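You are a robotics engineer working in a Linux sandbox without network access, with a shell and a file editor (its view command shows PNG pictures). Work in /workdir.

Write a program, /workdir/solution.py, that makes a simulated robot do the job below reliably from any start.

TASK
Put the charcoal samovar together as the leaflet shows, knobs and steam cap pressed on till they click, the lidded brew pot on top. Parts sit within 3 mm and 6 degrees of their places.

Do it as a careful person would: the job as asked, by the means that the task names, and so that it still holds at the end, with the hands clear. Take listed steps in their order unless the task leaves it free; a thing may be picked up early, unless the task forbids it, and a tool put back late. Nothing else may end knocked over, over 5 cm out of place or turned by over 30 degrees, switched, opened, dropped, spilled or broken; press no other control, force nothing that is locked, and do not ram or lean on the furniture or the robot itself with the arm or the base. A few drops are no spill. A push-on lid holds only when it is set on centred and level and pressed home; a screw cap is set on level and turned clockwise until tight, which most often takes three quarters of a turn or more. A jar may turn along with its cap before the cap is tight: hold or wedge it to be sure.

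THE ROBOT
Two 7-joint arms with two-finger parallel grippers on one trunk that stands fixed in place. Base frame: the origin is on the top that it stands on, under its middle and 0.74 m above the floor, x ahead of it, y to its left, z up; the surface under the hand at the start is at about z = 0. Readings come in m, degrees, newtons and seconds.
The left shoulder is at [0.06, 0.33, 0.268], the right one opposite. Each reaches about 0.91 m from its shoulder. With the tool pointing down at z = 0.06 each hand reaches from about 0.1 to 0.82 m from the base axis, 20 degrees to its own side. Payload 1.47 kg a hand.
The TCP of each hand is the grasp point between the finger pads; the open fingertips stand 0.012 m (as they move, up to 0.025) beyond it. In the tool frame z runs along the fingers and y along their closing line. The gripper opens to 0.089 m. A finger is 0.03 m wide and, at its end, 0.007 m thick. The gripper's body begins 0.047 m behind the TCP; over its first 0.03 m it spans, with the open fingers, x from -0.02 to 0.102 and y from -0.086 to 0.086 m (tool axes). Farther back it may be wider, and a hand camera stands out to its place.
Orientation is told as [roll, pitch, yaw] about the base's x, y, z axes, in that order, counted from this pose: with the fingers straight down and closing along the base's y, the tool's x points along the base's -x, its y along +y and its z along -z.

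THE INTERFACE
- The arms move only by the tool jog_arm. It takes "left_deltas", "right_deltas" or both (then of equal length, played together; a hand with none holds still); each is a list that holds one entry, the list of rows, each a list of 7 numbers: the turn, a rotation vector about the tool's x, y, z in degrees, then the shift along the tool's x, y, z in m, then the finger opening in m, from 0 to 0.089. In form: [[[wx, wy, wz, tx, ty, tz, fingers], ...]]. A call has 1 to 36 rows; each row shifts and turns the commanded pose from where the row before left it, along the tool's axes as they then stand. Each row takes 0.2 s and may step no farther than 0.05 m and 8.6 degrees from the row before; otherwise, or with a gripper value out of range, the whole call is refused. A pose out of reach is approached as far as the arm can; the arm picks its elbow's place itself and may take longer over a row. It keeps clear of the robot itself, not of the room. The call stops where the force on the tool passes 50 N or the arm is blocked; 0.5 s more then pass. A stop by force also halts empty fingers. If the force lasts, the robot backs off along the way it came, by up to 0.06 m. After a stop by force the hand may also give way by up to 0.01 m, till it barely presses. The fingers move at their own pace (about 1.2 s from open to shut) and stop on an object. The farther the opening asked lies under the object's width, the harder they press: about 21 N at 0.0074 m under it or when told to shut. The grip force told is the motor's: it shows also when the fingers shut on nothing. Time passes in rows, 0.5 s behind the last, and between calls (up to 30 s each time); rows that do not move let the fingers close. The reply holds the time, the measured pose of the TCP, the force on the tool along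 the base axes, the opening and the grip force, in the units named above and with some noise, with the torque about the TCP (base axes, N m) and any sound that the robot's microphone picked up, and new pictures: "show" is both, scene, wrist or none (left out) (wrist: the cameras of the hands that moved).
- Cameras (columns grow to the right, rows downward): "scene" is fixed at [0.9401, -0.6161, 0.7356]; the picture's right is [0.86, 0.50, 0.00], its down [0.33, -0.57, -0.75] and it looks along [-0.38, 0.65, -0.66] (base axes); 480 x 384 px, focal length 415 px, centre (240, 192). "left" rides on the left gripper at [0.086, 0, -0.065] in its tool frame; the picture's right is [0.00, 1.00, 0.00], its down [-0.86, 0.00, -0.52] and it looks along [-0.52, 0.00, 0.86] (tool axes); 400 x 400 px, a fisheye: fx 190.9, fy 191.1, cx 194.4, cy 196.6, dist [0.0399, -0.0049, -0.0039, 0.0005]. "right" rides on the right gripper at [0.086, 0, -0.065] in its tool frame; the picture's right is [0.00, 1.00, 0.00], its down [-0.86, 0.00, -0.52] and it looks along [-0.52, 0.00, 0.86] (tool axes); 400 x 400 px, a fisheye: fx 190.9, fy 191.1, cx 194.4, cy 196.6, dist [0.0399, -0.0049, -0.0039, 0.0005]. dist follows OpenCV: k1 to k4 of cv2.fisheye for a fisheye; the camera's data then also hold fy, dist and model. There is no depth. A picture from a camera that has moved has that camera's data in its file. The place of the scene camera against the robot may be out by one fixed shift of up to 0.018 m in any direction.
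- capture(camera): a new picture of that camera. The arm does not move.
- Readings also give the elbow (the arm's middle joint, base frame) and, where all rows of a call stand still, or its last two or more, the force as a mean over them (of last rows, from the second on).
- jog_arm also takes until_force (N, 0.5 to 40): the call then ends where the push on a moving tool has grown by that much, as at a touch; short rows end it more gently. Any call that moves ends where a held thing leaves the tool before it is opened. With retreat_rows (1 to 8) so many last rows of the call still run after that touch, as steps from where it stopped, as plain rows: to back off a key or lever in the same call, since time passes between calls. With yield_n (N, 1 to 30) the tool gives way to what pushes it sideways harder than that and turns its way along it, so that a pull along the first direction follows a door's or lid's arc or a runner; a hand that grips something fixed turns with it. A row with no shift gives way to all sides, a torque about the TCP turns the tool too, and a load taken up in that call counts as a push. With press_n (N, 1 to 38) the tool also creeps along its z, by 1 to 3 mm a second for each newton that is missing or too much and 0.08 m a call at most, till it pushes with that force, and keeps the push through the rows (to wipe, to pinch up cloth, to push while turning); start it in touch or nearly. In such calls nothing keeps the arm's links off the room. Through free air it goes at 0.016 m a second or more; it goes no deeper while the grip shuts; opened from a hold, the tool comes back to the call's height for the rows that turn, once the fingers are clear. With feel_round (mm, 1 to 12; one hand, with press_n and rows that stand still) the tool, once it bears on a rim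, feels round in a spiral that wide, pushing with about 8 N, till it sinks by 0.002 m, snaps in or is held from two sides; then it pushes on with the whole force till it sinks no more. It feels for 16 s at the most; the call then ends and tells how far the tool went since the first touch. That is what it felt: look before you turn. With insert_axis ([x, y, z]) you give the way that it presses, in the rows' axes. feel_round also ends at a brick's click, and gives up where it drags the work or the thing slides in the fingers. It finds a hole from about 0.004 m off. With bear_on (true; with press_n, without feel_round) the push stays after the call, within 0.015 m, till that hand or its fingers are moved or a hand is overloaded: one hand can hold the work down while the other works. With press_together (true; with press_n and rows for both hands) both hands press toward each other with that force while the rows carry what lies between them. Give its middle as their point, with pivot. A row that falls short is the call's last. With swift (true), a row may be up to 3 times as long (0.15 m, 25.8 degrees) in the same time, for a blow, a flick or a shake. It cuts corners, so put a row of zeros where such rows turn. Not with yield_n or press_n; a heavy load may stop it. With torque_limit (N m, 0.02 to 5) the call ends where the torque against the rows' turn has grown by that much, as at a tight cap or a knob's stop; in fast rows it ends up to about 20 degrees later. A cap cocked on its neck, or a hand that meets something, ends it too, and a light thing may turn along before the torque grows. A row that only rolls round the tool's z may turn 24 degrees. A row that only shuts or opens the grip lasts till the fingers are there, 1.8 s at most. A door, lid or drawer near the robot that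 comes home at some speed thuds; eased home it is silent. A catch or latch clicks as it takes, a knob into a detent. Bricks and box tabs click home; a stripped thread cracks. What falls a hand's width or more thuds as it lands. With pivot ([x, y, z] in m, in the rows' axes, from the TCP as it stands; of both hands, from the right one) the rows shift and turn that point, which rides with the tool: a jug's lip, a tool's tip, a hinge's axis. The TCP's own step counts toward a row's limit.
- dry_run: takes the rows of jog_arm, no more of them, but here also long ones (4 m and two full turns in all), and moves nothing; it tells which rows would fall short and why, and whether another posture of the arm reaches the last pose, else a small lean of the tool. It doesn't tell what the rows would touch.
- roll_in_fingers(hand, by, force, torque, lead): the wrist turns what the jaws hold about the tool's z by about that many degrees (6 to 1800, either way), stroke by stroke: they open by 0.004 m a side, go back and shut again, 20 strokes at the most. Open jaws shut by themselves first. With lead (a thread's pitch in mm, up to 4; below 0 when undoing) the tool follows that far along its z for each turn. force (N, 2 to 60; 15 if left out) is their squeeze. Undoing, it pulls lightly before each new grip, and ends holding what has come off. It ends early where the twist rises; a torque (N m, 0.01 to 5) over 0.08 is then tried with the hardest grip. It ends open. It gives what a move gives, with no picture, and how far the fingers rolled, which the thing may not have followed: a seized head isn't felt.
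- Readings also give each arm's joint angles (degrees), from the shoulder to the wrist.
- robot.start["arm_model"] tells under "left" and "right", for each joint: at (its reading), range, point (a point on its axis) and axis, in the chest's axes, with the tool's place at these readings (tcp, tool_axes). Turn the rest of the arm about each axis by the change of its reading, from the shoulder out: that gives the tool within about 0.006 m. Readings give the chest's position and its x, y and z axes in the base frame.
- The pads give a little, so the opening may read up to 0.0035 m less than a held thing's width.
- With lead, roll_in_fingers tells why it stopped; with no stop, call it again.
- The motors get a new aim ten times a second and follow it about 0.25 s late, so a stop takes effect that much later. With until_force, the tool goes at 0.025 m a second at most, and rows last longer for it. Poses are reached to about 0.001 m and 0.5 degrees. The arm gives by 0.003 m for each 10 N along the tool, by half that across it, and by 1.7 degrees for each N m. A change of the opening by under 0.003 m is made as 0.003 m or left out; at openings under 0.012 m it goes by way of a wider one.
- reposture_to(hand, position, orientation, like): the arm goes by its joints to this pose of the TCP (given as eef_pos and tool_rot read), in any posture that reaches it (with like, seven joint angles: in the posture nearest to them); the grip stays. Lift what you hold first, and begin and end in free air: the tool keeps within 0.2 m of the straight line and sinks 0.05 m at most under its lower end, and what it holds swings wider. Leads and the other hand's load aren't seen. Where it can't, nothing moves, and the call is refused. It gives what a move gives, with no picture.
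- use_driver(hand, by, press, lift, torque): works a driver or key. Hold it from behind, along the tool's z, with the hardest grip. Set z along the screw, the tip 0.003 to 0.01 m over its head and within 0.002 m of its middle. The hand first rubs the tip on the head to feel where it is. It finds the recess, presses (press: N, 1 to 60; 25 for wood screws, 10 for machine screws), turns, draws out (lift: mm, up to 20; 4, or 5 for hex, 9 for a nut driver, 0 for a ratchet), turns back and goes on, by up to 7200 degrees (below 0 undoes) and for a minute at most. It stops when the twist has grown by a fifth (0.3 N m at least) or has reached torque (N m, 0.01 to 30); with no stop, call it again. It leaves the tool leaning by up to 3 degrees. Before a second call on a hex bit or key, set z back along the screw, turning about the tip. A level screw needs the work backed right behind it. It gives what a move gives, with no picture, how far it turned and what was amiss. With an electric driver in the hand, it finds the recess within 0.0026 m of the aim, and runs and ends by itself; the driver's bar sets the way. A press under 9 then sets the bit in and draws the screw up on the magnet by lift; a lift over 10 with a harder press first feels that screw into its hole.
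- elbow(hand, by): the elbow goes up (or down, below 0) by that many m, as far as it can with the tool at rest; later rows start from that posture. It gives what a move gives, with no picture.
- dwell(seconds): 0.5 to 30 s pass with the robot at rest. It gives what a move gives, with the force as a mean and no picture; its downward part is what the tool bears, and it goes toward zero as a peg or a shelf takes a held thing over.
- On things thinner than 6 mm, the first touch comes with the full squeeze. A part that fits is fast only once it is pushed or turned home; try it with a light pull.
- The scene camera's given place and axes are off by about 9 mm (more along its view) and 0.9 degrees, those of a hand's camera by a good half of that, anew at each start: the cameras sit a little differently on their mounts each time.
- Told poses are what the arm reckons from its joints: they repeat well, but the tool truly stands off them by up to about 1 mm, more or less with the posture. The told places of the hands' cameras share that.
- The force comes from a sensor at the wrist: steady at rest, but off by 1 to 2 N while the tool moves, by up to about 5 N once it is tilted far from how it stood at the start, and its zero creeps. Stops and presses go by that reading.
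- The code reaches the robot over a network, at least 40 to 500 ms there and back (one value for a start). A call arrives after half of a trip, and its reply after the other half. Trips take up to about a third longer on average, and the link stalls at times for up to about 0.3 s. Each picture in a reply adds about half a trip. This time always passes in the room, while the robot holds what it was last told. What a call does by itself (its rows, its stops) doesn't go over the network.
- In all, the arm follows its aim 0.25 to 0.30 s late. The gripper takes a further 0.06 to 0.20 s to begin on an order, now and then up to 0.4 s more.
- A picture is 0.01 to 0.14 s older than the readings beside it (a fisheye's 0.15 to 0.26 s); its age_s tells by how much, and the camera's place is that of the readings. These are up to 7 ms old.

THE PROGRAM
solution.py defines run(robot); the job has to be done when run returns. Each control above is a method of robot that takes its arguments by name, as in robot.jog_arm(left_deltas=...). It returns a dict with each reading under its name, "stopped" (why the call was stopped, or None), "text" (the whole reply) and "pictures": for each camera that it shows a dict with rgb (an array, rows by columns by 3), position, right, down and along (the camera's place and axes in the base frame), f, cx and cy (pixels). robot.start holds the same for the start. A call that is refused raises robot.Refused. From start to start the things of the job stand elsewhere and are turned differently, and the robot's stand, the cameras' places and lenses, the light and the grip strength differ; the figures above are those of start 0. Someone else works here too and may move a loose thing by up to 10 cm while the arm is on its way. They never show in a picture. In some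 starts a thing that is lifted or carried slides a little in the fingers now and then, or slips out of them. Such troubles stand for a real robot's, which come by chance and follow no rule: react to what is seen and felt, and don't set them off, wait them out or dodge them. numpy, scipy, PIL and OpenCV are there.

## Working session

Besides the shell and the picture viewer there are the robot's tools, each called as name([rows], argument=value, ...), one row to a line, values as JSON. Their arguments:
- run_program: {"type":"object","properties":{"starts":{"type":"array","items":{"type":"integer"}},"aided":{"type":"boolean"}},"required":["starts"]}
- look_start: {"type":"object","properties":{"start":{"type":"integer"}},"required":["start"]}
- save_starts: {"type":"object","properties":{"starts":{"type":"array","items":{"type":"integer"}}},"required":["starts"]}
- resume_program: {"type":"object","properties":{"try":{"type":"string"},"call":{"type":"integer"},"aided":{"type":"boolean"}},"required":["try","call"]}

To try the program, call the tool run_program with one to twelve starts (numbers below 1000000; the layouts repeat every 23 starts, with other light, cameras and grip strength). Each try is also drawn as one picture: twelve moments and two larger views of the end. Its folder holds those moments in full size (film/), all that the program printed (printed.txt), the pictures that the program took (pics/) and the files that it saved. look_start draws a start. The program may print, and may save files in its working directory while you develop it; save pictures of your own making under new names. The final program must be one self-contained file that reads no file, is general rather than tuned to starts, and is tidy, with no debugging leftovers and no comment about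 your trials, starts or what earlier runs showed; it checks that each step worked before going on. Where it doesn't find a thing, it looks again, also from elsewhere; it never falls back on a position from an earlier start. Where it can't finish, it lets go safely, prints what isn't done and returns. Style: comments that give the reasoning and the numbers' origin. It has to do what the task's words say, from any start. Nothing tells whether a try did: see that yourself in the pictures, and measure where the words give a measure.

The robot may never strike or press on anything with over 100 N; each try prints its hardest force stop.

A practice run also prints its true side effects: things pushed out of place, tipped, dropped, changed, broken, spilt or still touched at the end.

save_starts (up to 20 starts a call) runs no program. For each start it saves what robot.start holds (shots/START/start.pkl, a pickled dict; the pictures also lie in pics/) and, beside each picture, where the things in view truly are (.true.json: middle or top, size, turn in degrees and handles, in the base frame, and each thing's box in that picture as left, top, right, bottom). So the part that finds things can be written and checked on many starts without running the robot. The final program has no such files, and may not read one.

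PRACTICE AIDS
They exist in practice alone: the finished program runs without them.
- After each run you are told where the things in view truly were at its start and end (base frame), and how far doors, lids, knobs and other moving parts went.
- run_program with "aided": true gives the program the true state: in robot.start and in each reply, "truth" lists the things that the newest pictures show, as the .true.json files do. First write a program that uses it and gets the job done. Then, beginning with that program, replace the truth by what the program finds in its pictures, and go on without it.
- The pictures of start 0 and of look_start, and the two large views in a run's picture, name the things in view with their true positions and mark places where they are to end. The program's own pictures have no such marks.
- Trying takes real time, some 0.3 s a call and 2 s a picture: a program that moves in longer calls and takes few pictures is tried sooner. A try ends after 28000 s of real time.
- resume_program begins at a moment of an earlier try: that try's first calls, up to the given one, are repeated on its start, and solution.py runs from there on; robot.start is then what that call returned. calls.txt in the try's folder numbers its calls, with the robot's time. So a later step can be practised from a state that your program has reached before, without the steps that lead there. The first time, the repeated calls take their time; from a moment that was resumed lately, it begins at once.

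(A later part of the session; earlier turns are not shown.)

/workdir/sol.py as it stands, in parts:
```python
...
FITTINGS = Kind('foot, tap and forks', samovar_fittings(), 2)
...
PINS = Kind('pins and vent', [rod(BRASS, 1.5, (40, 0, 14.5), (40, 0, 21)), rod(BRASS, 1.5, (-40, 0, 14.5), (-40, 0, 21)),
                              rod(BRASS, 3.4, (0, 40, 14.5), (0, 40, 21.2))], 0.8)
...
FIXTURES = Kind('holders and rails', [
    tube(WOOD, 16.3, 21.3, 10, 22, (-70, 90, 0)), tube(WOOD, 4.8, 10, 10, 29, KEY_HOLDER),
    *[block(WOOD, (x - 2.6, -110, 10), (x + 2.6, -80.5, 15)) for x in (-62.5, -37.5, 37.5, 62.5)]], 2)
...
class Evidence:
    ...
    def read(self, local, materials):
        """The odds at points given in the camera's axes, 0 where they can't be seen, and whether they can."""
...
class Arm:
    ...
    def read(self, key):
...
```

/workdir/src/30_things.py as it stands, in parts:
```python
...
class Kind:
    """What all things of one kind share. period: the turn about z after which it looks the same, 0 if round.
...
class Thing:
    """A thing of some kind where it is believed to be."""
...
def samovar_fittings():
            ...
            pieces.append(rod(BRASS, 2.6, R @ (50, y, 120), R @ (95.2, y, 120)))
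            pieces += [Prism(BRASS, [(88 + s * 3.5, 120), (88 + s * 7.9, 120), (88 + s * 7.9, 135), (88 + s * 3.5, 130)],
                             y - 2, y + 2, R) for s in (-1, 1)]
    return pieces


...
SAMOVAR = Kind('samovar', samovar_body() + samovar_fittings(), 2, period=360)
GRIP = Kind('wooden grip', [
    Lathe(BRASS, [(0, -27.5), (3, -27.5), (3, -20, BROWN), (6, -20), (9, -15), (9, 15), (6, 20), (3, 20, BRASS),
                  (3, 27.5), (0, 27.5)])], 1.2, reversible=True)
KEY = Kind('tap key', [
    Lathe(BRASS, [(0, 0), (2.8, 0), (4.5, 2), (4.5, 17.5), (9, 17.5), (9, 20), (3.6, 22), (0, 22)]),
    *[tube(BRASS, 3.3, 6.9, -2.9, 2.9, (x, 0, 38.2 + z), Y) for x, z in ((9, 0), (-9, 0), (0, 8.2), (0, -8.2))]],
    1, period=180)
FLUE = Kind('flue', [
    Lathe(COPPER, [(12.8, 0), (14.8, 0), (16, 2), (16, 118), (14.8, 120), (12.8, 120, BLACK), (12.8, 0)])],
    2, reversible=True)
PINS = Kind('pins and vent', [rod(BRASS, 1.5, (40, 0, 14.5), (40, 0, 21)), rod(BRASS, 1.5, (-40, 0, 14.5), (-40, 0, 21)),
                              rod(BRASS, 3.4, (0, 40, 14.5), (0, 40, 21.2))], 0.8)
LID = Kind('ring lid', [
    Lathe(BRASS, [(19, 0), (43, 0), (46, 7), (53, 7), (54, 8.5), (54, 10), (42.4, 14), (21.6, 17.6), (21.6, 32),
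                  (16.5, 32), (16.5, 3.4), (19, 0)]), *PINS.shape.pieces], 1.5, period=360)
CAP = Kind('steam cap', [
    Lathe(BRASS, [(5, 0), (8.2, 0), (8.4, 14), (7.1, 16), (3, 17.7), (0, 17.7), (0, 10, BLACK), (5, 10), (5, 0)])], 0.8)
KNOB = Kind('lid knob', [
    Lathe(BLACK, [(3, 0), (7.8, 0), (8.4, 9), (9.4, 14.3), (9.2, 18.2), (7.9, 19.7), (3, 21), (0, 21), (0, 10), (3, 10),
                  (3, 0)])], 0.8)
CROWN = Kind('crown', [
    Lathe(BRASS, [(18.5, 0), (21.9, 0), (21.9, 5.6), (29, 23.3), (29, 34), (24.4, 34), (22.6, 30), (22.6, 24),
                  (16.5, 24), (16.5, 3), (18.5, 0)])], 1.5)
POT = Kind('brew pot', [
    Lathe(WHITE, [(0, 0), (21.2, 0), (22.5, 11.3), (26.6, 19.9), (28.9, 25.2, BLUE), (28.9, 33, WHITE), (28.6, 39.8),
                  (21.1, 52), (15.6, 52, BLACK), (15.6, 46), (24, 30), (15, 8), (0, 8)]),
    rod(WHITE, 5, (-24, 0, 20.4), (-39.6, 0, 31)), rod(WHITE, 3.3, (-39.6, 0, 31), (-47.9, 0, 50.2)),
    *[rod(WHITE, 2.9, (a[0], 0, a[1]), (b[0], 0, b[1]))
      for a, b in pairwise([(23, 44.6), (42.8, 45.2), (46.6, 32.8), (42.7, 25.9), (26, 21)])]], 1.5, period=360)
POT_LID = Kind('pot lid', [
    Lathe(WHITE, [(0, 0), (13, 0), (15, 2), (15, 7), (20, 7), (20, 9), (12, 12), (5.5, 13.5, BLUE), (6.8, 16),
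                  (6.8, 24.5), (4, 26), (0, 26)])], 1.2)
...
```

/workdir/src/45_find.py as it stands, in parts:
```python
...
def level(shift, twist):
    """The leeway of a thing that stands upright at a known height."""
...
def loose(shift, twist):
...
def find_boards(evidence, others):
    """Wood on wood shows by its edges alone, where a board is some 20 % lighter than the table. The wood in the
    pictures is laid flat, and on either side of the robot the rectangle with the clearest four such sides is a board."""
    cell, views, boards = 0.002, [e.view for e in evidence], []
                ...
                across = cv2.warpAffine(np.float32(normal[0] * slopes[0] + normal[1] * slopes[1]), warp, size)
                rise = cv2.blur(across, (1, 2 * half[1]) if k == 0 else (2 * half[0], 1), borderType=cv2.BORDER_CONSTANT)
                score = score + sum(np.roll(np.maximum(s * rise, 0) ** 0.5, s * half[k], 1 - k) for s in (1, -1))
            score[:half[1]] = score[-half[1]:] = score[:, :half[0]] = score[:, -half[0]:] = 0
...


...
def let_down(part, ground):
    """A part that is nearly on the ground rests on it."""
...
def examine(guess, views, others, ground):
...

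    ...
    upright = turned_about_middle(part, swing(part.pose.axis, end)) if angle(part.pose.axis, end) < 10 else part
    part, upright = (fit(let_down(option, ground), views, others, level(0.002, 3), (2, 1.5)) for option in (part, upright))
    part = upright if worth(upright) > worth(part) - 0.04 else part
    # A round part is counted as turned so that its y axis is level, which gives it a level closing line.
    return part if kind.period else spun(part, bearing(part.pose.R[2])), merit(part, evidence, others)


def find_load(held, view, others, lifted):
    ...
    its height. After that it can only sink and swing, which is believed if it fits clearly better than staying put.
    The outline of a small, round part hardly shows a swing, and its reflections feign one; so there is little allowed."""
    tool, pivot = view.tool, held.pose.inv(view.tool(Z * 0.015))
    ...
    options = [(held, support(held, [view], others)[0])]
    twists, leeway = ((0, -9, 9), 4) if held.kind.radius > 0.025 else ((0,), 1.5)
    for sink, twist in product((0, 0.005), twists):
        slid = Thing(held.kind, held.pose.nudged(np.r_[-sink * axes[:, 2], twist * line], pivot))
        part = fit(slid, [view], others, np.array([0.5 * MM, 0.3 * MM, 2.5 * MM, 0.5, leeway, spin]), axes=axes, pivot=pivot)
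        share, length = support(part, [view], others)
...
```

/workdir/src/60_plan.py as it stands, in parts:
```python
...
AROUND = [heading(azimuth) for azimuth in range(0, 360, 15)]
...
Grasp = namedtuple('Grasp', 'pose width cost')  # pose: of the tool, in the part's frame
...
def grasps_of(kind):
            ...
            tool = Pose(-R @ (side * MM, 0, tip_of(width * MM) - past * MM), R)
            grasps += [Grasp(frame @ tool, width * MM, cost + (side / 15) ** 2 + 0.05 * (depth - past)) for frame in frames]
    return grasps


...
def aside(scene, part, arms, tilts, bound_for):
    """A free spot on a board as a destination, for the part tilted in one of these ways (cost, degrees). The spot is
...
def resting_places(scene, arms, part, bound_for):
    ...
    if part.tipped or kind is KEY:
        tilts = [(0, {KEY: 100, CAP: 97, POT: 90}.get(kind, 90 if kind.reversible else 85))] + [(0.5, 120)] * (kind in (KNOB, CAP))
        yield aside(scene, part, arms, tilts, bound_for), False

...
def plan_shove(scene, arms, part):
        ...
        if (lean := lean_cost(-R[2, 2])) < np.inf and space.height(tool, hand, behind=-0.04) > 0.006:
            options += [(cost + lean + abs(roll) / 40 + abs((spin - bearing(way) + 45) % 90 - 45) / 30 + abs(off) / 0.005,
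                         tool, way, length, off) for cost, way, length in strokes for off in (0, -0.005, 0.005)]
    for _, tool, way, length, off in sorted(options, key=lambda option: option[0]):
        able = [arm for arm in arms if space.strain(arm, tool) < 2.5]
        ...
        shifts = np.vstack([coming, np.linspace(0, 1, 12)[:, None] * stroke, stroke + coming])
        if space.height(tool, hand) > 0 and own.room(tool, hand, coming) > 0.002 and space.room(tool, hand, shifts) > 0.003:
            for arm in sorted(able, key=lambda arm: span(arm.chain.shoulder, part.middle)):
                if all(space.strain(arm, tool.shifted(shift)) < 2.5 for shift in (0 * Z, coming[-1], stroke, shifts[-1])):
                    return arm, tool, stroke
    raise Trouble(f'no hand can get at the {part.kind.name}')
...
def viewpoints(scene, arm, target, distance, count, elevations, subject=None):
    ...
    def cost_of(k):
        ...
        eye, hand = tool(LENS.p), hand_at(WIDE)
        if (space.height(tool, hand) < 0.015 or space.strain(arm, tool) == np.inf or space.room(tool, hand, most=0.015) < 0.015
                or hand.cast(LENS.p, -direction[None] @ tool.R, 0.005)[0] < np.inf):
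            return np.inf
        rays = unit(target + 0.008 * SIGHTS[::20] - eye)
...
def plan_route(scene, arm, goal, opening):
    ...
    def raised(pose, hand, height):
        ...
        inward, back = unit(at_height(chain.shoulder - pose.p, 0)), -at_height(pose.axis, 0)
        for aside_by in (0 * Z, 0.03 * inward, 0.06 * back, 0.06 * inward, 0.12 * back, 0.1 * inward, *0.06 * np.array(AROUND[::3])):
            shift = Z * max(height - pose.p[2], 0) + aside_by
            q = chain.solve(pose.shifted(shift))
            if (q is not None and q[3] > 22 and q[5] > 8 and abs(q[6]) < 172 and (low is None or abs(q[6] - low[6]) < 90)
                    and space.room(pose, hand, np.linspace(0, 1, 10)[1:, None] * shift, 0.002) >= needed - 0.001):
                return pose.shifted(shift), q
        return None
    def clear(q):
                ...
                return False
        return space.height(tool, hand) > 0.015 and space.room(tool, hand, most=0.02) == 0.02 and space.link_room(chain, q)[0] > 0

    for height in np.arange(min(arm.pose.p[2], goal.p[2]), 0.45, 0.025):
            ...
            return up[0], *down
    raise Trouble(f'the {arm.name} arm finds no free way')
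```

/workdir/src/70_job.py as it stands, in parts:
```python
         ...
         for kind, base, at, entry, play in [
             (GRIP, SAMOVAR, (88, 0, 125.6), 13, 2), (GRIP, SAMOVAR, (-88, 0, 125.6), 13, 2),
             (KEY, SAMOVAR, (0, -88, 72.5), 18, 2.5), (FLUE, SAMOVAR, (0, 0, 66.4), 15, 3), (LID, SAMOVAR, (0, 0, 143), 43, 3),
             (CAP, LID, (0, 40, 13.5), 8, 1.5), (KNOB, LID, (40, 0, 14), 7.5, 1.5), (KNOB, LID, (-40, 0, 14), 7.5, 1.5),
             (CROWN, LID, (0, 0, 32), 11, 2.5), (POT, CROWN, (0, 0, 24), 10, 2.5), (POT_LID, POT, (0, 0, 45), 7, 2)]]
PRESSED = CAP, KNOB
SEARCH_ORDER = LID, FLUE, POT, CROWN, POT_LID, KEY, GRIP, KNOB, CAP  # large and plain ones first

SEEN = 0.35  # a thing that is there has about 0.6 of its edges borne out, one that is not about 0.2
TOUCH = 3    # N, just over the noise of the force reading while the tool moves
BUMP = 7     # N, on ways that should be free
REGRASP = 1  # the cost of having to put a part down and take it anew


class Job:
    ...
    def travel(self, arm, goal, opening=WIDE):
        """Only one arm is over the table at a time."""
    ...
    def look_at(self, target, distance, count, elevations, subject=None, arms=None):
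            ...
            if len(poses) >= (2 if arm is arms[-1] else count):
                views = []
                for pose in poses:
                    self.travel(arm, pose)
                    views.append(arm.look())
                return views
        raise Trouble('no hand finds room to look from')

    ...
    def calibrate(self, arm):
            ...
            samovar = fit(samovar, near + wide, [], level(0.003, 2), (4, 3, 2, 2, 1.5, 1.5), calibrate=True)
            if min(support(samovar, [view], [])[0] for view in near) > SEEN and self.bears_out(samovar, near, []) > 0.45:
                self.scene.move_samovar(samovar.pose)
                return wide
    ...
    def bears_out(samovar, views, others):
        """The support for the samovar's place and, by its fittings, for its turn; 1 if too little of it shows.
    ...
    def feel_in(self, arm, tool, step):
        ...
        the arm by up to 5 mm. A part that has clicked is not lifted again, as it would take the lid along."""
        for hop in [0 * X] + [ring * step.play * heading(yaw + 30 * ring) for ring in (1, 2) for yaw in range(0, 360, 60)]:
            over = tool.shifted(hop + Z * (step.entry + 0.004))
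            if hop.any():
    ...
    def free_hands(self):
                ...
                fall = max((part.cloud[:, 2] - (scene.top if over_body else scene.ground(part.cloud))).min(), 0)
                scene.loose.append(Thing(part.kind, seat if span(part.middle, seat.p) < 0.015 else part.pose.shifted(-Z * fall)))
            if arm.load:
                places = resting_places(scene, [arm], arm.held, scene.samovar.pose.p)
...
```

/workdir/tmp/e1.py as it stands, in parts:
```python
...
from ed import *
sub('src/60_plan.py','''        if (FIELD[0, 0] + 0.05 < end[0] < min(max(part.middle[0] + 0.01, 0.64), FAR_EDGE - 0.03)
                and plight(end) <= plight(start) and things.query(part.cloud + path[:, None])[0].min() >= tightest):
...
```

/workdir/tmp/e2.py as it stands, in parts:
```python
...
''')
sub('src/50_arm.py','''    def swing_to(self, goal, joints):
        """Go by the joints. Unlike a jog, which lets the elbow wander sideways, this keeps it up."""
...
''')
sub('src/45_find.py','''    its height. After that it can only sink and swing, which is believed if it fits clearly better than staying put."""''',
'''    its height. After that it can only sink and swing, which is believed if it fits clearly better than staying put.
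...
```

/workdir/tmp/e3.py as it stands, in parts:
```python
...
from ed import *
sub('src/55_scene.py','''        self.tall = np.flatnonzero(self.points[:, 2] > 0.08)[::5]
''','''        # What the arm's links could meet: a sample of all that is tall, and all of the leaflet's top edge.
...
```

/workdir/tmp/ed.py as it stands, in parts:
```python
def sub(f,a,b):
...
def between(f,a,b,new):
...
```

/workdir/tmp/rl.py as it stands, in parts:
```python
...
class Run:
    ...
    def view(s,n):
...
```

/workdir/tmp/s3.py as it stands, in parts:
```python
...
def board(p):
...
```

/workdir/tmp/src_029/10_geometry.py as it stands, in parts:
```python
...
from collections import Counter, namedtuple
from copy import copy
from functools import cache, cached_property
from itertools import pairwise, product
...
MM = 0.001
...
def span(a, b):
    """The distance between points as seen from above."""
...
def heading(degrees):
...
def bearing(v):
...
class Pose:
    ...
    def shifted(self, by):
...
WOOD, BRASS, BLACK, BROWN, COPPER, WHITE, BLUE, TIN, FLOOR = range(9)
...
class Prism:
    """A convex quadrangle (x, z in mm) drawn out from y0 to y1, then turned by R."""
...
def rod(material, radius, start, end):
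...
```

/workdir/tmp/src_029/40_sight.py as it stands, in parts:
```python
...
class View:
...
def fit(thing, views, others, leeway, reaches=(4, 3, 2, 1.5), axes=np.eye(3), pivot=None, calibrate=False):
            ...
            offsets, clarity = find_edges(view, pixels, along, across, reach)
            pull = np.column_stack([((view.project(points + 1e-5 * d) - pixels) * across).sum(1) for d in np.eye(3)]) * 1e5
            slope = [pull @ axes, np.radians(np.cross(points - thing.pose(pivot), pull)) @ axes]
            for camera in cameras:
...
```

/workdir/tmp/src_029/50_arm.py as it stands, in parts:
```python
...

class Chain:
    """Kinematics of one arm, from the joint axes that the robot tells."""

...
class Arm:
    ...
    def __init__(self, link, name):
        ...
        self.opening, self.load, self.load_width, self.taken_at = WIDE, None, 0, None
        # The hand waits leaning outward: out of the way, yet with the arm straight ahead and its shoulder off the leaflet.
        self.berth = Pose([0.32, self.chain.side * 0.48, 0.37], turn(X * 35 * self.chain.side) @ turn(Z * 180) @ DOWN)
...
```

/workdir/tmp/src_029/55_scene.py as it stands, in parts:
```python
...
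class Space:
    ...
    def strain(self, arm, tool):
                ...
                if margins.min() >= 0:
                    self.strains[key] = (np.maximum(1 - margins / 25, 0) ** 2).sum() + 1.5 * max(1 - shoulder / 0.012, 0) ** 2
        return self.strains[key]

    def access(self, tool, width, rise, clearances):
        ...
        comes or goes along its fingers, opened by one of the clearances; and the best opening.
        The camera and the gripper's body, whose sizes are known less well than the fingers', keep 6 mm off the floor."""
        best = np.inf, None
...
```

```bash
cd /workdir; python3 - <<'E'
import sys; sys.path.insert(0,'tmp')
from ed import *
f='src/30_things.py'
sub(f,"""            pieces += [Prism(BRASS, [(88 + s * 3.5, 120), (88 + s * 7.9, 120), (88 + s * 7.9, 135), (88 + s * 3.5, 130)],
                             y - 2, y + 2, R) for s in (-1, 1)]""",
"""            pieces += [Prism(BRASS, [(inner, 120), (outer, 120), (outer, 135), (inner, 130)], y - 2, y + 2, R)
                       for inner, outer in ((84.5, 80.1), (91.5, 95.9))]""")
sub(f,"""PINS = Kind('pins and vent', [rod(BRASS, 1.5, (40, 0, 14.5), (40, 0, 21)), rod(BRASS, 1.5, (-40, 0, 14.5), (-40, 0, 21)),
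""","""PINS = Kind('pins and vent', [*[rod(BRASS, 1.5, (x, 0, 14.5), (x, 0, 21)) for x in (40, -40)],
""")
sub('src/40_sight.py',"""            pull = np.column_stack([((view.project(points + 1e-5 * d) - pixels) * across).sum(1) for d in np.eye(3)]) * 1e5
""","""            pull = np.column_stack([((view.project(points + 1e-5 * way) - pixels) * across).sum(1) / 1e-5
                                    for way in (X, Y, Z)])
""")
f='src/45_find.py'
sub(f,"""pictures is laid flat, and on either side of the robot the rectangle with the clearest four such sides is a board.""",
"""pictures is laid flat, and on either side of the robot the rectangle with the clearest such sides is a board.""")
sub(f,"""                rise = cv2.blur(across, (1, 2 * half[1]) if k == 0 else (2 * half[0], 1), borderType=cv2.BORDER_CONSTANT)
""","""                edge = (1, 2 * half[1]) if k == 0 else (2 * half[0], 1)
                rise = cv2.blur(across, edge, borderType=cv2.BORDER_CONSTANT)
""")
sub(f,"""    part, upright = (fit(let_down(option, ground), views, others, level(0.002, 3), (2, 1.5)) for option in (part, upright))
""","""    part, upright = (fit(let_down(option, ground), views, others, level(0.002, 3), (2, 1.5))
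                     for option in (part, upright))
""")
sub(f,"and its reflections feign one; so there is little allowed.","and its reflections feign one; so little is allowed.")
sub(f,"""    twists, leeway = ((0, -9, 9), 4) if held.kind.radius > 0.025 else ((0,), 1.5)
""","""    twists, swung = ((0, -9, 9), 4) if held.kind.radius > 0.025 else ((0,), 1.5)
    leeway = np.array([0.5 * MM, 0.3 * MM, 2.5 * MM, 0.5, swung, spin])
""")
sub(f,"fit(slid, [view], others, np.array([0.5 * MM, 0.3 * MM, 2.5 * MM, 0.5, leeway, spin]), axes=axes, pivot=pivot)","fit(slid, [view], others, leeway, axes=axes, pivot=pivot)")
f='src/50_arm.py'
sub(f,"# The hand waits leaning outward: out of the way, yet with the arm straight ahead and its shoulder off the leaflet.",
"# The hand waits leaning outward: out of the way, yet with the arm straight ahead, its shoulder off the leaflet.")
sub(f,'''class Chain:
''','''class NoWay(Trouble):
    """An arm cannot get to a pose without passing too close to something."""


class Chain:
''')
f='src/55_scene.py'
sub(f,"The camera and the gripper's body, whose sizes are known less well than the fingers', keep 6 mm off the floor.",
"The camera and the gripper's body, less well measured than the fingers, keep 6 mm off the floor.")
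sub(f,"""                    self.strains[key] = (np.maximum(1 - margins / 25, 0) ** 2).sum() + 1.5 * max(1 - shoulder / 0.012, 0) ** 2
""","""                    nudge = 1.5 * max(1 - shoulder / 0.012, 0) ** 2
                    self.strains[key] = (np.maximum(1 - margins / 25, 0) ** 2).sum() + nudge
""")
f='src/60_plan.py'
sub(f,"""            grasps += [Grasp(frame @ tool, width * MM, cost + (side / 15) ** 2 + 0.05 * (depth - past)) for frame in frames]
""","""            grasps += [Grasp(frame @ tool, width * MM, cost + (side / 15) ** 2 + 0.05 * (depth - past))
                       for frame in frames]
""")
sub(f,"""        tilts = [(0, {KEY: 100, CAP: 97, POT: 90}.get(kind, 90 if kind.reversible else 85))] + [(0.5, 120)] * (kind in (KNOB, CAP))
        yield aside(scene, part, arms, tilts, bound_for), False""","""        lying = {KEY: 100, CAP: 97, POT: 90}.get(kind, 90 if kind.reversible else 85)
        yield aside(scene, part, arms, [(0, lying)] + [(0.5, 120)] * (kind in (KNOB, CAP)), bound_for), False""")
sub(f,"""            options += [(cost + lean + abs(roll) / 40 + abs((spin - bearing(way) + 45) % 90 - 45) / 30 + abs(off) / 0.005,
                         tool, way, length, off) for cost, way, length in strokes for off in (0, -0.005, 0.005)]
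""","""            for (cost, way, length), off in product(strokes, (0, -0.005, 0.005)):
                slant = abs((spin - bearing(way) + 45) % 90 - 45)
                options.append((cost + lean + abs(roll) / 40 + slant / 30 + abs(off) / 0.005, tool, way, length, off))
""")
sub(f,"""        if space.height(tool, hand) > 0 and own.room(tool, hand, coming) > 0.002 and space.room(tool, hand, shifts) > 0.003:
            for arm in sorted(able, key=lambda arm: span(arm.chain.shoulder, part.middle)):
                if all(space.strain(arm, tool.shifted(shift)) < 2.5 for shift in (0 * Z, coming[-1], stroke, shifts[-1])):
""","""        if (space.height(tool, hand) > 0 and own.room(tool, hand, coming) > 0.002
                and space.room(tool, hand, shifts) > 0.003):
            for arm in sorted(able, key=lambda arm: span(arm.chain.shoulder, part.middle)):
                if all(space.strain(arm, tool.shifted(by)) < 2.5 for by in (0 * Z, coming[-1], stroke, shifts[-1])):
""")
sub(f,"""        if (space.height(tool, hand) < 0.015 or space.strain(arm, tool) == np.inf or space.room(tool, hand, most=0.015) < 0.015
""","""        if (space.height(tool, hand) < 0.015 or space.strain(arm, tool) == np.inf
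                or space.room(tool, hand, most=0.015) < 0.015
""")
sub(f,"""        for aside_by in (0 * Z, 0.03 * inward, 0.06 * back, 0.06 * inward, 0.12 * back, 0.1 * inward, *0.06 * np.array(AROUND[::3])):
""","""        retreats = [0 * Z, 0.03 * inward, 0.06 * back, 0.06 * inward, 0.12 * back, 0.1 * inward]
        for aside_by in retreats + [0.06 * way for way in AROUND[::3]]:
""")
sub(f,"""            if (q is not None and q[3] > 22 and q[5] > 8 and abs(q[6]) < 172 and (low is None or abs(q[6] - low[6]) < 90)
""","""            if (q is not None and q[3] > 22 and q[5] > 8 and abs(q[6]) < 172
                    and (low is None or abs(q[6] - low[6]) < 90)
""")
sub(f,"""        return space.height(tool, hand) > 0.015 and space.room(tool, hand, most=0.02) == 0.02 and space.link_room(chain, q)[0] > 0
""","""        return (space.height(tool, hand) > 0.015 and space.room(tool, hand, most=0.02) == 0.02
                and space.link_room(chain, q)[0] > 0)
""")
sub(f,"raise Trouble(f'the {arm.name} arm finds no free way')","raise NoWay(f'the {arm.name} arm finds no free way')")
f='src/70_job.py'
between(f,"             (GRIP, SAMOVAR, (88, 0, 125.6), 13, 2), (GRIP","PRESSED = CAP","""             (GRIP, SAMOVAR, (88, 0, 125.6), 13, 2),
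             (GRIP, SAMOVAR, (-88, 0, 125.6), 13, 2),
             (KEY, SAMOVAR, (0, -88, 72.5), 18, 2.5),
             (FLUE, SAMOVAR, (0, 0, 66.4), 15, 3),
             (LID, SAMOVAR, (0, 0, 143), 43, 3),
             (CAP, LID, (0, 40, 13.5), 8, 1.5),
             (KNOB, LID, (40, 0, 14), 7.5, 1.5),
             (KNOB, LID, (-40, 0, 14), 7.5, 1.5),
             (CROWN, LID, (0, 0, 32), 11, 2.5),
             (POT, CROWN, (0, 0, 24), 10, 2.5),
             (POT_LID, POT, (0, 0, 45), 7, 2)]]
""")
sub(f,"""            if min(support(samovar, [view], [])[0] for view in near) > SEEN and self.bears_out(samovar, near, []) > 0.45:
""","""            in_each = all(support(samovar, [view], [])[0] > SEEN for view in near)
            if in_each and self.bears_out(samovar, near, []) > 0.45:
""")
sub(f,"""        for hop in [0 * X] + [ring * step.play * heading(yaw + 30 * ring) for ring in (1, 2) for yaw in range(0, 360, 60)]:
""","""        hops = [ring * step.play * heading(yaw + 30 * ring) for ring in (1, 2) for yaw in range(0, 360, 60)]
        for hop in [0 * X] + hops:
""")
sub(f,"""                scene.loose.append(Thing(part.kind, seat if span(part.middle, seat.p) < 0.015 else part.pose.shifted(-Z * fall)))
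""","""                part.pose = seat if span(part.middle, seat.p) < 0.015 else part.pose.shifted(-Z * fall)
                scene.loose.append(part)
""")
sub(f,"""                views = []
                for pose in poses:
                    self.travel(arm, pose)
                    views.append(arm.look())
                return views
""","""                with suppress(NoWay):
                    views = []
                    for pose in poses:
                        self.travel(arm, pose)
                        views.append(arm.look())
                    return views
""")
sub('src/10_geometry.py',"from copy import copy\n","from contextlib import suppress\nfrom copy import copy\n")
E
./build.sh; awk 'length>120{print FILENAME":"FNR": "length": "$0}' src/*.py; sed -n 1,22p src/70_job.py; cat tmp/ed.py; timeout 500 ./py tmp/pt.py 3 8 2>&1 | tail -30 | cut -c1-200
```

```text
# ---------------------------------------------------------------- the job

# The leaflet's steps in their order. Each part has its place on a base (mm, in the base's frame), is free of the
# others when entry mm above it, and finds its way in from about play mm off.
Step = namedtuple('Step', 'kind base place entry play')
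STEPS = [Step(kind, base, Pose(np.array(at) * MM, turn(X * 90 * (kind is GRIP))), entry * MM, play * MM)
         for kind, base, at, entry, play in [
             (GRIP, SAMOVAR, (88, 0, 125.6), 13, 2),
             (GRIP, SAMOVAR, (-88, 0, 125.6), 13, 2),
             (KEY, SAMOVAR, (0, -88, 72.5), 18, 2.5),
             (FLUE, SAMOVAR, (0, 0, 66.4), 15, 3),
             (LID, SAMOVAR, (0, 0, 143), 43, 3),
             (CAP, LID, (0, 40, 13.5), 8, 1.5),
             (KNOB, LID, (40, 0, 14), 7.5, 1.5),
             (KNOB, LID, (-40, 0, 14), 7.5, 1.5),
             (CROWN, LID, (0, 0, 32), 11, 2.5),
             (POT, CROWN, (0, 0, 24), 10, 2.5),
             (POT_LID, POT, (0, 0, 45), 7, 2)]]
PRESSED = CAP, KNOB
SEARCH_ORDER = LID, FLUE, POT, CROWN, POT_LID, KEY, GRIP, KNOB, CAP  # large and plain ones first

SEEN = 0.35  # a thing that is there has about 0.6 of its edges borne out, one that is not about 0.2
def sub(f,a,b):
    f='/workdir/src/'+f if not f.startswith(('src/','tmp/','/')) else f
    s=open(f).read(); assert s.count(a)==1,(f,a,s.count(a)); open(f,'w').write(s.replace(a,b))
def between(f,a,b,new):
    f='/workdir/src/'+f if not f.startswith(('src/','tmp/','/')) else f
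    s=open(f).read(); assert s.count(a)==1,(a,s.count(a)); i=s.index(a); j=s.index(b,i+1) if b else len(s); open(f,'w').write(s[:i]+new+s[j:])
3 OK [ 0.61 -0.05] grip:r0.7/0/15 grip:r2.8/10/10  key:r0.7/20/20 flue:r0.2/0/0  lid:r0.1/0/0 R> cap:r1.8/40/20/t120 R> cap:r4.7/48/24/t26  cap:r0.4/0/0 P10 [18s] knob:r0.1/0/0 P10 knob:r1.8/30/30 P10
8 OK [0.62 0.02] grip:r0.4/0/15 grip:r1.3/18/10  key:r0.6/0/0 flue:r0.3/0/0  lid:l0.1/13/0  cap:r0.8/10/10 P10 knob:r0.7/0/0 P10 knob:r0.4/10/10 P10 rown:l0.1/0/0  pot:l0.0/0/0  lid:l0.4/27/10
```

```bash
cd /workdir; cat tmp/src_029/*.py > tmp/old_sol.py; ./py - <<'E'
import sys; sys.path.insert(0,'tmp'); sys.path.insert(0,'.')
import numpy as np, sol, old_sol
for n in 'SAMOVAR FITTINGS LID PINS FIXTURES POT'.split():
    a,b=getattr(sol,n).cloud,getattr(old_sol,n).cloud; print(n,a.shape==b.shape and np.allclose(a,b))
import ast,builtins
src=open('sol.py').read(); tree=ast.parse(src)
names={n.id for n in ast.walk(tree) if isinstance(n,ast.Name) and isinstance(n.ctx,ast.Load)}|{n.attr for n in ast.walk(tree) if isinstance(n,ast.Attribute)}
defs=[n.name for n in ast.walk(tree) if isinstance(n,(ast.FunctionDef,ast.ClassDef))]+[t.id for n in tree.body if isinstance(n,ast.Assign) for t in ast.walk(n.targets[0]) if isinstance(t,ast.Name)]+[a.asname or a.name for n in tree.body if isinstance(n,(ast.Import,ast.ImportFrom)) for a in n.names]
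print('unused',[d for d in defs if d not in names and not d.startswith('__')])
stored={n.id for n in ast.walk(tree) if isinstance(n,ast.Name) and isinstance(n.ctx,ast.Store)}|{a.arg for n in ast.walk(tree) if isinstance(n,ast.arguments) for a in n.args+n.kwonlyargs+[x for x in (n.vararg,n.kwarg) if x]}|set(defs)|{n.name for n in ast.walk(tree) if isinstance(n,ast.ExceptHandler)}
print('undefined',{n.id for n in ast.walk(tree) if isinstance(n,ast.Name)}-stored-set(dir(builtins)))
E
cp sol.py solution.py; cp sol.py tmp/sol_033.py; cp -r src tmp/src_033
```

```text
SAMOVAR True
FITTINGS True
LID True
PINS True
FIXTURES True
POT True
unused []
undefined set()
```

run_program(starts=[101,92,93,94,95,96])

```text
start 101: the program ran to its end; ended at 1626 s after 668 calls; force stops 0; side effects: none; picture: runs/033_start101/film.png
truly, at the start (base frame, m): charcoal samovar middle [0.586, -0.034, 0.075], turned -99.0 degrees; copper flue middle [0.607, -0.363, 0.07], turned 96.0 degrees; ring lid middle [0.387, 0.228, 0.026], turned -8.0 degrees; tap key middle [0.441, -0.237, 0.037], turned 116.0 degrees; wooden grip middle [0.567, -0.3, 0.019], turned 163.0 degrees; wooden grip middle [0.611, -0.432, 0.019], turned -148.0 degrees; samovar crown middle [0.467, 0.337, 0.027], turned -65.0 degrees; little brew pot middle [0.639, 0.158, 0.036], turned -63.0 degrees; brew pot lid middle [0.558, 0.263, 0.023], turned -152.0 degrees; black lid knob middle [0.519, -0.378, 0.021], turned 43.0 degrees; black lid knob middle [0.646, -0.17, 0.01], turned -174.0 degrees; steam cap middle [0.405, -0.298, 0.009], turned 43.0 degrees; polishing board middle [0.559, -0.313, 0.015], turned 89.0 degrees; samovar leaflet middle [0.186, -0.039, 0.133], turned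 88.0 degrees; drying board middle [0.524, 0.217, 0.005], turned 89.0 degrees
truly, at the end (base frame, m): charcoal samovar middle [0.586, -0.033, 0.075], turned -99.0 degrees; ring lid middle [0.615, -0.038, 0.159], turned -99.0 degrees; tap key middle [0.528, -0.023, 0.099], turned -99.0 degrees; wooden grip middle [0.6, -0.125, 0.126], turned -99.0 degrees; wooden grip middle [0.63, 0.049, 0.126], turned -99.0 degrees; samovar crown middle [0.615, -0.038, 0.192], turned -9.0 degrees; little brew pot middle [0.615, -0.038, 0.225], turned -99.0 degrees; brew pot lid middle [0.615, -0.039, 0.257], turned -93.0 degrees; black lid knob middle [0.621, 0.001, 0.167], turned -73.0 degrees; black lid knob middle [0.609, -0.078, 0.167], turned 94.0 degrees; steam cap middle [0.655, -0.045, 0.165], turned -142.0 degrees; gilt-rimmed glass middle [0.338, 0.535, 0.051], turned 90.0 degrees; glass holder middle [0.422, 0.508, 0.038], turned 90.0 degrees; gilt-rimmed glass middle [0.338, 0.655, 0.051], turned 90.0 degrees; glass board middle [0.38, 0.57, 0.005], turned 90.0 degrees; glass holder middle [0.422, 0.628, 0.038], turned 90.0 degrees

start 92: the program ran to its end; ended at 1443 s after 693 calls; force stops 0; side effects: none; picture: runs/033_start92/film.png
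truly, at the start (base frame, m): charcoal samovar middle [0.453, 0.02, 0.075], turned -123.0 degrees; copper flue middle [0.606, -0.314, 0.07], turned 4.0 degrees; ring lid middle [0.46, 0.259, 0.026], turned 89.0 degrees; tap key middle [0.574, -0.394, 0.037], turned 97.0 degrees; wooden grip middle [0.564, -0.259, 0.019], turned -47.0 degrees; wooden grip middle [0.48, -0.22, 0.019], turned -1.0 degrees; samovar crown middle [0.554, 0.363, 0.027], turned 83.0 degrees; little brew pot middle [0.67, 0.244, 0.036], turned -33.0 degrees; brew pot lid middle [0.663, 0.377, 0.023], turned 161.0 degrees; black lid knob middle [0.705, -0.214, 0.009], turned -91.0 degrees; black lid knob middle [0.434, -0.327, 0.021], turned 120.0 degrees; steam cap middle [0.611, -0.362, 0.019], turned 179.0 degrees; samovar leaflet middle [0.2, -0.03, 0.133], turned 92.0 degrees; drying board middle [0.539, 0.309, 0.005], turned 89.0 degrees
truly, at the end (base frame, m): charcoal samovar middle [0.453, 0.02, 0.075], turned -123.0 degrees; ring lid middle [0.478, 0.004, 0.159], turned -124.0 degrees; tap key middle [0.403, 0.052, 0.099], turned -121.0 degrees; wooden grip middle [0.525, 0.079, 0.126], turned 57.0 degrees; wooden grip middle [0.429, -0.07, 0.126], turned -123.0 degrees; samovar crown middle [0.478, 0.004, 0.192], turned -71.0 degrees; little brew pot middle [0.478, 0.005, 0.225], turned -124.0 degrees; brew pot lid middle [0.477, 0.005, 0.257], turned 81.0 degrees; black lid knob middle [0.5, 0.037, 0.167], turned -136.0 degrees; black lid knob middle [0.456, -0.03, 0.167], turned -128.0 degrees; steam cap middle [0.511, -0.019, 0.165], turned 94.0 degrees; gilt-rimmed glass middle [0.338, 0.585, 0.051], turned 90.0 degrees; glass holder middle [0.422, 0.558, 0.038], turned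 90.0 degrees; gilt-rimmed glass middle [0.338, 0.705, 0.051], turned 90.0 degrees; glass board middle [0.38, 0.62, 0.005], turned 90.0 degrees; glass holder middle [0.422, 0.678, 0.038], turned 90.0 degrees
Trying again: the wooden grip cannot be put down the way it is held.
Trying again: the crown slipped out of the fingers.

start 93: the program ran to its end; ended at 1976 s after 912 calls; force stops 0; side effects: none; picture: runs/033_start93/film.png
truly, at the start (base frame, m): charcoal samovar middle [0.576, -0.044, 0.075], turned -124.0 degrees; copper flue middle [0.595, -0.514, 0.015], turned -179.0 degrees; ring lid middle [0.466, 0.204, 0.026], turned -158.0 degrees; tap key middle [0.503, -0.394, 0.037], turned 67.0 degrees; wooden grip middle [0.431, -0.317, 0.019], turned 106.0 degrees; wooden grip middle [0.499, -0.248, 0.019], turned 121.0 degrees; samovar crown middle [0.429, 0.351, 0.027], turned 129.0 degrees; little brew pot middle [0.67, 0.267, 0.036], turned 51.0 degrees; brew pot lid middle [0.571, 0.315, 0.023], turned 67.0 degrees; black lid knob middle [0.404, -0.262, 0.021], turned 95.0 degrees; black lid knob middle [0.376, -0.418, 0.01], turned 78.0 degrees; steam cap middle [0.675, -0.406, 0.019], turned 37.0 degrees; samovar leaflet middle [0.246, -0.042, 0.133], turned 90.0 degrees; drying board middle [0.538, 0.245, 0.005], turned 92.0 degrees
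truly, at the end (base frame, m): charcoal samovar middle [0.576, -0.044, 0.075], turned -124.0 degrees; ring lid middle [0.599, -0.059, 0.159], turned -123.0 degrees; tap key middle [0.526, -0.011, 0.099], turned 56.0 degrees; wooden grip middle [0.648, 0.014, 0.126], turned -124.0 degrees; wooden grip middle [0.55, -0.133, 0.126], turned 57.0 degrees; samovar crown middle [0.599, -0.06, 0.192], turned -3.0 degrees; little brew pot middle [0.601, -0.06, 0.225], turned -123.0 degrees; brew pot lid middle [0.601, -0.061, 0.257], turned -94.0 degrees; black lid knob middle [0.621, -0.025, 0.167], turned -93.0 degrees; steam cap middle [0.633, -0.081, 0.165], turned -27.0 degrees; gilt-rimmed glass middle [0.338, 0.535, 0.051], turned 90.0 degrees; glass holder middle [0.422, 0.508, 0.038], turned 90.0 degrees; glass board middle [0.38, 0.57, 0.005], turned 90.0 degrees
Trying again: the tap key slipped out of the fingers.
Trying again: the right arm fell short.
Trying again: the tap key cannot be put down the way it is held.
Trying again: the tap key slipped out of the fingers.
Trying again: the flue slipped out of the fingers.

start 94: the program ran to its end; ended at 1328 s after 642 calls; force stops 0; side effects: none; picture: runs/033_start94/film.png
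truly, at the start (base frame, m): charcoal samovar middle [0.592, 0.06, 0.075], turned 159.0 degrees; copper flue middle [0.44, -0.24, 0.07], turned -152.0 degrees; ring lid middle [0.661, 0.268, 0.026], turned 28.0 degrees; tap key middle [0.522, -0.111, 0.022], turned 110.0 degrees; wooden grip middle [0.586, -0.287, 0.019], turned 72.0 degrees; wooden grip middle [0.661, -0.156, 0.019], turned -152.0 degrees; samovar crown middle [0.39, 0.421, 0.024], turned -102.0 degrees; little brew pot middle [0.585, 0.413, 0.036], turned -103.0 degrees; brew pot lid middle [0.702, 0.433, 0.018], turned 147.0 degrees; black lid knob middle [0.593, -0.223, 0.021], turned -147.0 degrees; black lid knob middle [0.504, -0.26, 0.021], turned -80.0 degrees; steam cap middle [0.662, -0.1, 0.019], turned 119.0 degrees; samovar leaflet middle [0.225, -0.021, 0.133], turned 84.0 degrees; polishing board middle [0.526, -0.22, 0.015], turned 90.0 degrees; drying board middle [0.543, 0.334, 0.005], turned 88.0 degrees
truly, at the end (base frame, m): charcoal samovar middle [0.592, 0.06, 0.075], turned 159.0 degrees; ring lid middle [0.583, 0.033, 0.159], turned 159.0 degrees; tap key middle [0.614, 0.115, 0.099], turned 158.0 degrees; wooden grip middle [0.664, 0.002, 0.126], turned -21.0 degrees; wooden grip middle [0.5, 0.065, 0.126], turned 159.0 degrees; samovar crown middle [0.583, 0.033, 0.192], turned 73.0 degrees; little brew pot middle [0.582, 0.034, 0.225], turned 158.0 degrees; brew pot lid middle [0.581, 0.034, 0.257], turned 129.0 degrees; black lid knob middle [0.545, 0.047, 0.167], turned 81.0 degrees; black lid knob middle [0.62, 0.019, 0.167], turned 72.0 degrees; steam cap middle [0.568, -0.004, 0.165], turned -49.0 degrees; gilt-rimmed glass middle [0.338, 0.635, 0.051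], turned 90.0 degrees; glass holder middle [0.422, 0.608, 0.038], turned 90.0 degrees; glass board middle [0.38, 0.67, 0.005], turned 90.0 degrees; gilt-rimmed glass middle [0.338, 0.755, 0.051], turned 90.0 degrees; glass holder middle [0.422, 0.728, 0.038], turned 90.0 degrees
Trying again: the ring lid does not sit right.

start 95: the program ran to its end; ended at 478 s after 249 calls; force stops 0; side effects: coal flue is still touched; picture: runs/033_start95/film.png
truly, at the start (base frame, m): charcoal samovar middle [0.631, -0.026, 0.075], turned 144.0 degrees; copper flue middle [0.524, -0.297, 0.07], turned -178.0 degrees; ring lid middle [0.401, 0.155, 0.026], turned 11.0 degrees; tap key middle [0.656, -0.414, 0.037], turned 5.0 degrees; wooden grip middle [0.578, -0.31, 0.019], turned -136.0 degrees; wooden grip middle [0.593, -0.206, 0.019], turned -151.0 degrees; samovar crown middle [0.494, 0.294, 0.027], turned 149.0 degrees; little brew pot middle [0.648, 0.197, 0.036], turned 27.0 degrees; brew pot lid middle [0.417, 0.347, 0.023], turned 178.0 degrees; black lid knob middle [0.574, -0.445, 0.011], turned -167.0 degrees; black lid knob middle [0.665, -0.309, 0.021], turned -89.0 degrees; steam cap middle [0.362, -0.255, 0.009], turned -173.0 degrees; samovar leaflet middle [0.192, -0.014, 0.133], turned 82.0 degrees; polishing board middle [0.54, -0.315, 0.015], turned 90.0 degrees
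truly, at the end (base frame, m): charcoal samovar middle [0.632, -0.026, 0.075], turned 144.0 degrees; copper flue middle [0.668, -0.104, 0.04], turned 137.0 degrees; ring lid middle [0.401, 0.155, 0.026], turned 11.0 degrees; tap key middle [0.666, 0.022, 0.099], turned 143.0 degrees; wooden grip middle [0.685, -0.1, 0.126], turned 144.0 degrees; wooden grip middle [0.543, 0.003, 0.126], turned 144.0 degrees; samovar crown middle [0.494, 0.294, 0.027], turned 149.0 degrees; little brew pot middle [0.648, 0.197, 0.036], turned 27.0 degrees; brew pot lid middle [0.417, 0.347, 0.023], turned 178.0 degrees; black lid knob middle [0.574, -0.445, 0.011], turned -167.0 degrees; black lid knob middle [0.665, -0.309, 0.021], turned -89.0 degrees; steam cap middle [0.362, -0.255, 0.009], turned -173.0 degrees; polishing board middle [0.54, -0.315, 0.015], turned 90.0 degrees; gilt-rimmed glass middle [0.338, 0.535, 0.051], turned 90.0 degrees; glass holder middle [0.422, 0.508, 0.038], turned 90.0 degrees; gilt-rimmed glass middle [0.338, 0.655, 0.051], turned 90.0 degrees
Trying again: the flue slipped out of the fingers.
Trying again: the right arm finds no free way.
Trying again: the right arm finds no free way.
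Trying again: the right arm finds no free way.
Trying again: the right arm finds no free way.
Trying again: the right arm finds no free way.
Trying again: the right arm finds no free way.
Trying again: the right arm finds no free way.
Trying again: the right arm finds no free way.
Trying again: the right arm finds no free way.
Trying again: the right arm finds no free way.
Trying again: the right arm finds no free way.
Trying again: the right arm finds no free way.
Trying again: the right arm finds no free way.
Trying again: the right arm finds no free way.
Trying again: the right arm finds no free way.
Trying again: the right arm finds no free way.
Trying again: the right arm finds no free way.
Trying again: the right arm finds no free way.
Trying again: the right arm finds no free way.
Trying again: the right arm finds no free way.
Trying again: the right arm finds no free way.
Trying again: the right arm finds no free way.
Trying again: the right arm finds no free way.
Trying again: the right arm finds no free way.
Trying again: the right arm finds no free way.
Trying again: the right arm finds no free way.
Trying again: the right arm finds no free way.
Trying again: the right arm finds no free way.
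Trying again: the right arm finds no free way.
Giving up: too many tries. Not in place: flue, ring lid, steam cap, lid knob, lid knob, crown, brew pot, pot lid
The hands are not clear: the right arm finds no free way.

start 96: the program ran to its end; ended at 1077 s after 550 calls; force stops 0; side effects: none; picture: runs/033_start96/film.png
truly, at the start (base frame, m): charcoal samovar middle [0.586, 0.071, 0.075], turned 94.0 degrees; copper flue middle [0.574, -0.124, 0.07], turned -175.0 degrees; ring lid middle [0.422, 0.26, 0.026], turned -83.0 degrees; tap key middle [0.476, -0.104, 0.037], turned 148.0 degrees; wooden grip middle [0.588, -0.329, 0.019], turned -20.0 degrees; wooden grip middle [0.671, -0.234, 0.019], turned 176.0 degrees; samovar crown middle [0.381, 0.379, 0.023], turned 99.0 degrees; little brew pot middle [0.626, 0.244, 0.036], turned -16.0 degrees; brew pot lid middle [0.565, 0.414, 0.023], turned 88.0 degrees; black lid knob middle [0.481, -0.2, 0.021], turned -140.0 degrees; black lid knob middle [0.501, -0.259, 0.021], turned 123.0 degrees; steam cap middle [0.662, -0.316, 0.019], turned 53.0 degrees; samovar leaflet middle [0.198, -0.011, 0.133], turned 93.0 degrees; drying board middle [0.541, 0.33, 0.005], turned 93.0 degrees; polishing board middle [0.54, -0.215, 0.015], turned 90.0 degrees
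truly, at the end (base frame, m): charcoal samovar middle [0.586, 0.071, 0.075], turned 94.0 degrees; ring lid middle [0.557, 0.069, 0.159], turned 92.0 degrees; tap key middle [0.646, 0.075, 0.099], turned -86.0 degrees; wooden grip middle [0.563, -0.018, 0.126], turned 94.0 degrees; wooden grip middle [0.553, 0.157, 0.126], turned 95.0 degrees; samovar crown middle [0.558, 0.07, 0.192], turned -81.0 degrees; little brew pot middle [0.559, 0.069, 0.225], turned 92.0 degrees; brew pot lid middle [0.559, 0.07, 0.257], turned 130.0 degrees; black lid knob middle [0.556, 0.109, 0.167], turned -160.0 degrees; black lid knob middle [0.559, 0.029, 0.167], turned -20.0 degrees; steam cap middle [0.517, 0.067, 0.165], turned 148.0 degrees; gilt-rimmed glass middle [0.338, 0.635, 0.051], turned 90.0 degrees; glass holder middle [0.422, 0.608, 0.038], turned 90.0 degrees; glass board middle [0.38, 0.67, 0.005], turned 90.0 degrees; gilt-rimmed glass middle [0.338, 0.755, 0.051], turned 90.0 degrees; glass holder middle [0.422, 0.728, 0.038], turned 90.0 degrees
```

```bash
cd /workdir; tail -32 runs/033_start95/calls.txt; ls runs/033_start95 runs/033_start95/pics | tail -14
```

```text
218 423.0 s jog_arm
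219 423.1 s capture
220 424.2 s jog_arm
221 426.6 s reposture_to
222 428.4 s jog_arm
223 428.4 s capture
224 430.4 s jog_arm
225 434.0 s reposture_to
226 435.0 s jog_arm
227 435.1 s capture
228 436.2 s jog_arm
229 438.9 s reposture_to
230 440.7 s jog_arm
231 440.8 s capture
232 442.9 s jog_arm
233 445.4 s reposture_to
234 448.3 s jog_arm
235 448.3 s capture
236 449.6 s jog_arm
237 453.5 s reposture_to
238 455.0 s jog_arm
239 455.1 s capture
240 460.3 s jog_arm
241 461.7 s jog_arm
242 463.9 s reposture_to
243 470.7 s jog_arm
244 470.8 s capture
245 473.5 s jog_arm
246 474.5 s jog_arm
247 475.9 s jog_arm
248 476.0 s capture
249 477.7 s jog_arm
256_right.json
256_right.png
261_right.json
261_right.png
265_right.json
265_right.png
269_right.json
269_right.png
273_right.json
273_right.png
279_right.json
279_right.png
283_right.json
283_right.png
```

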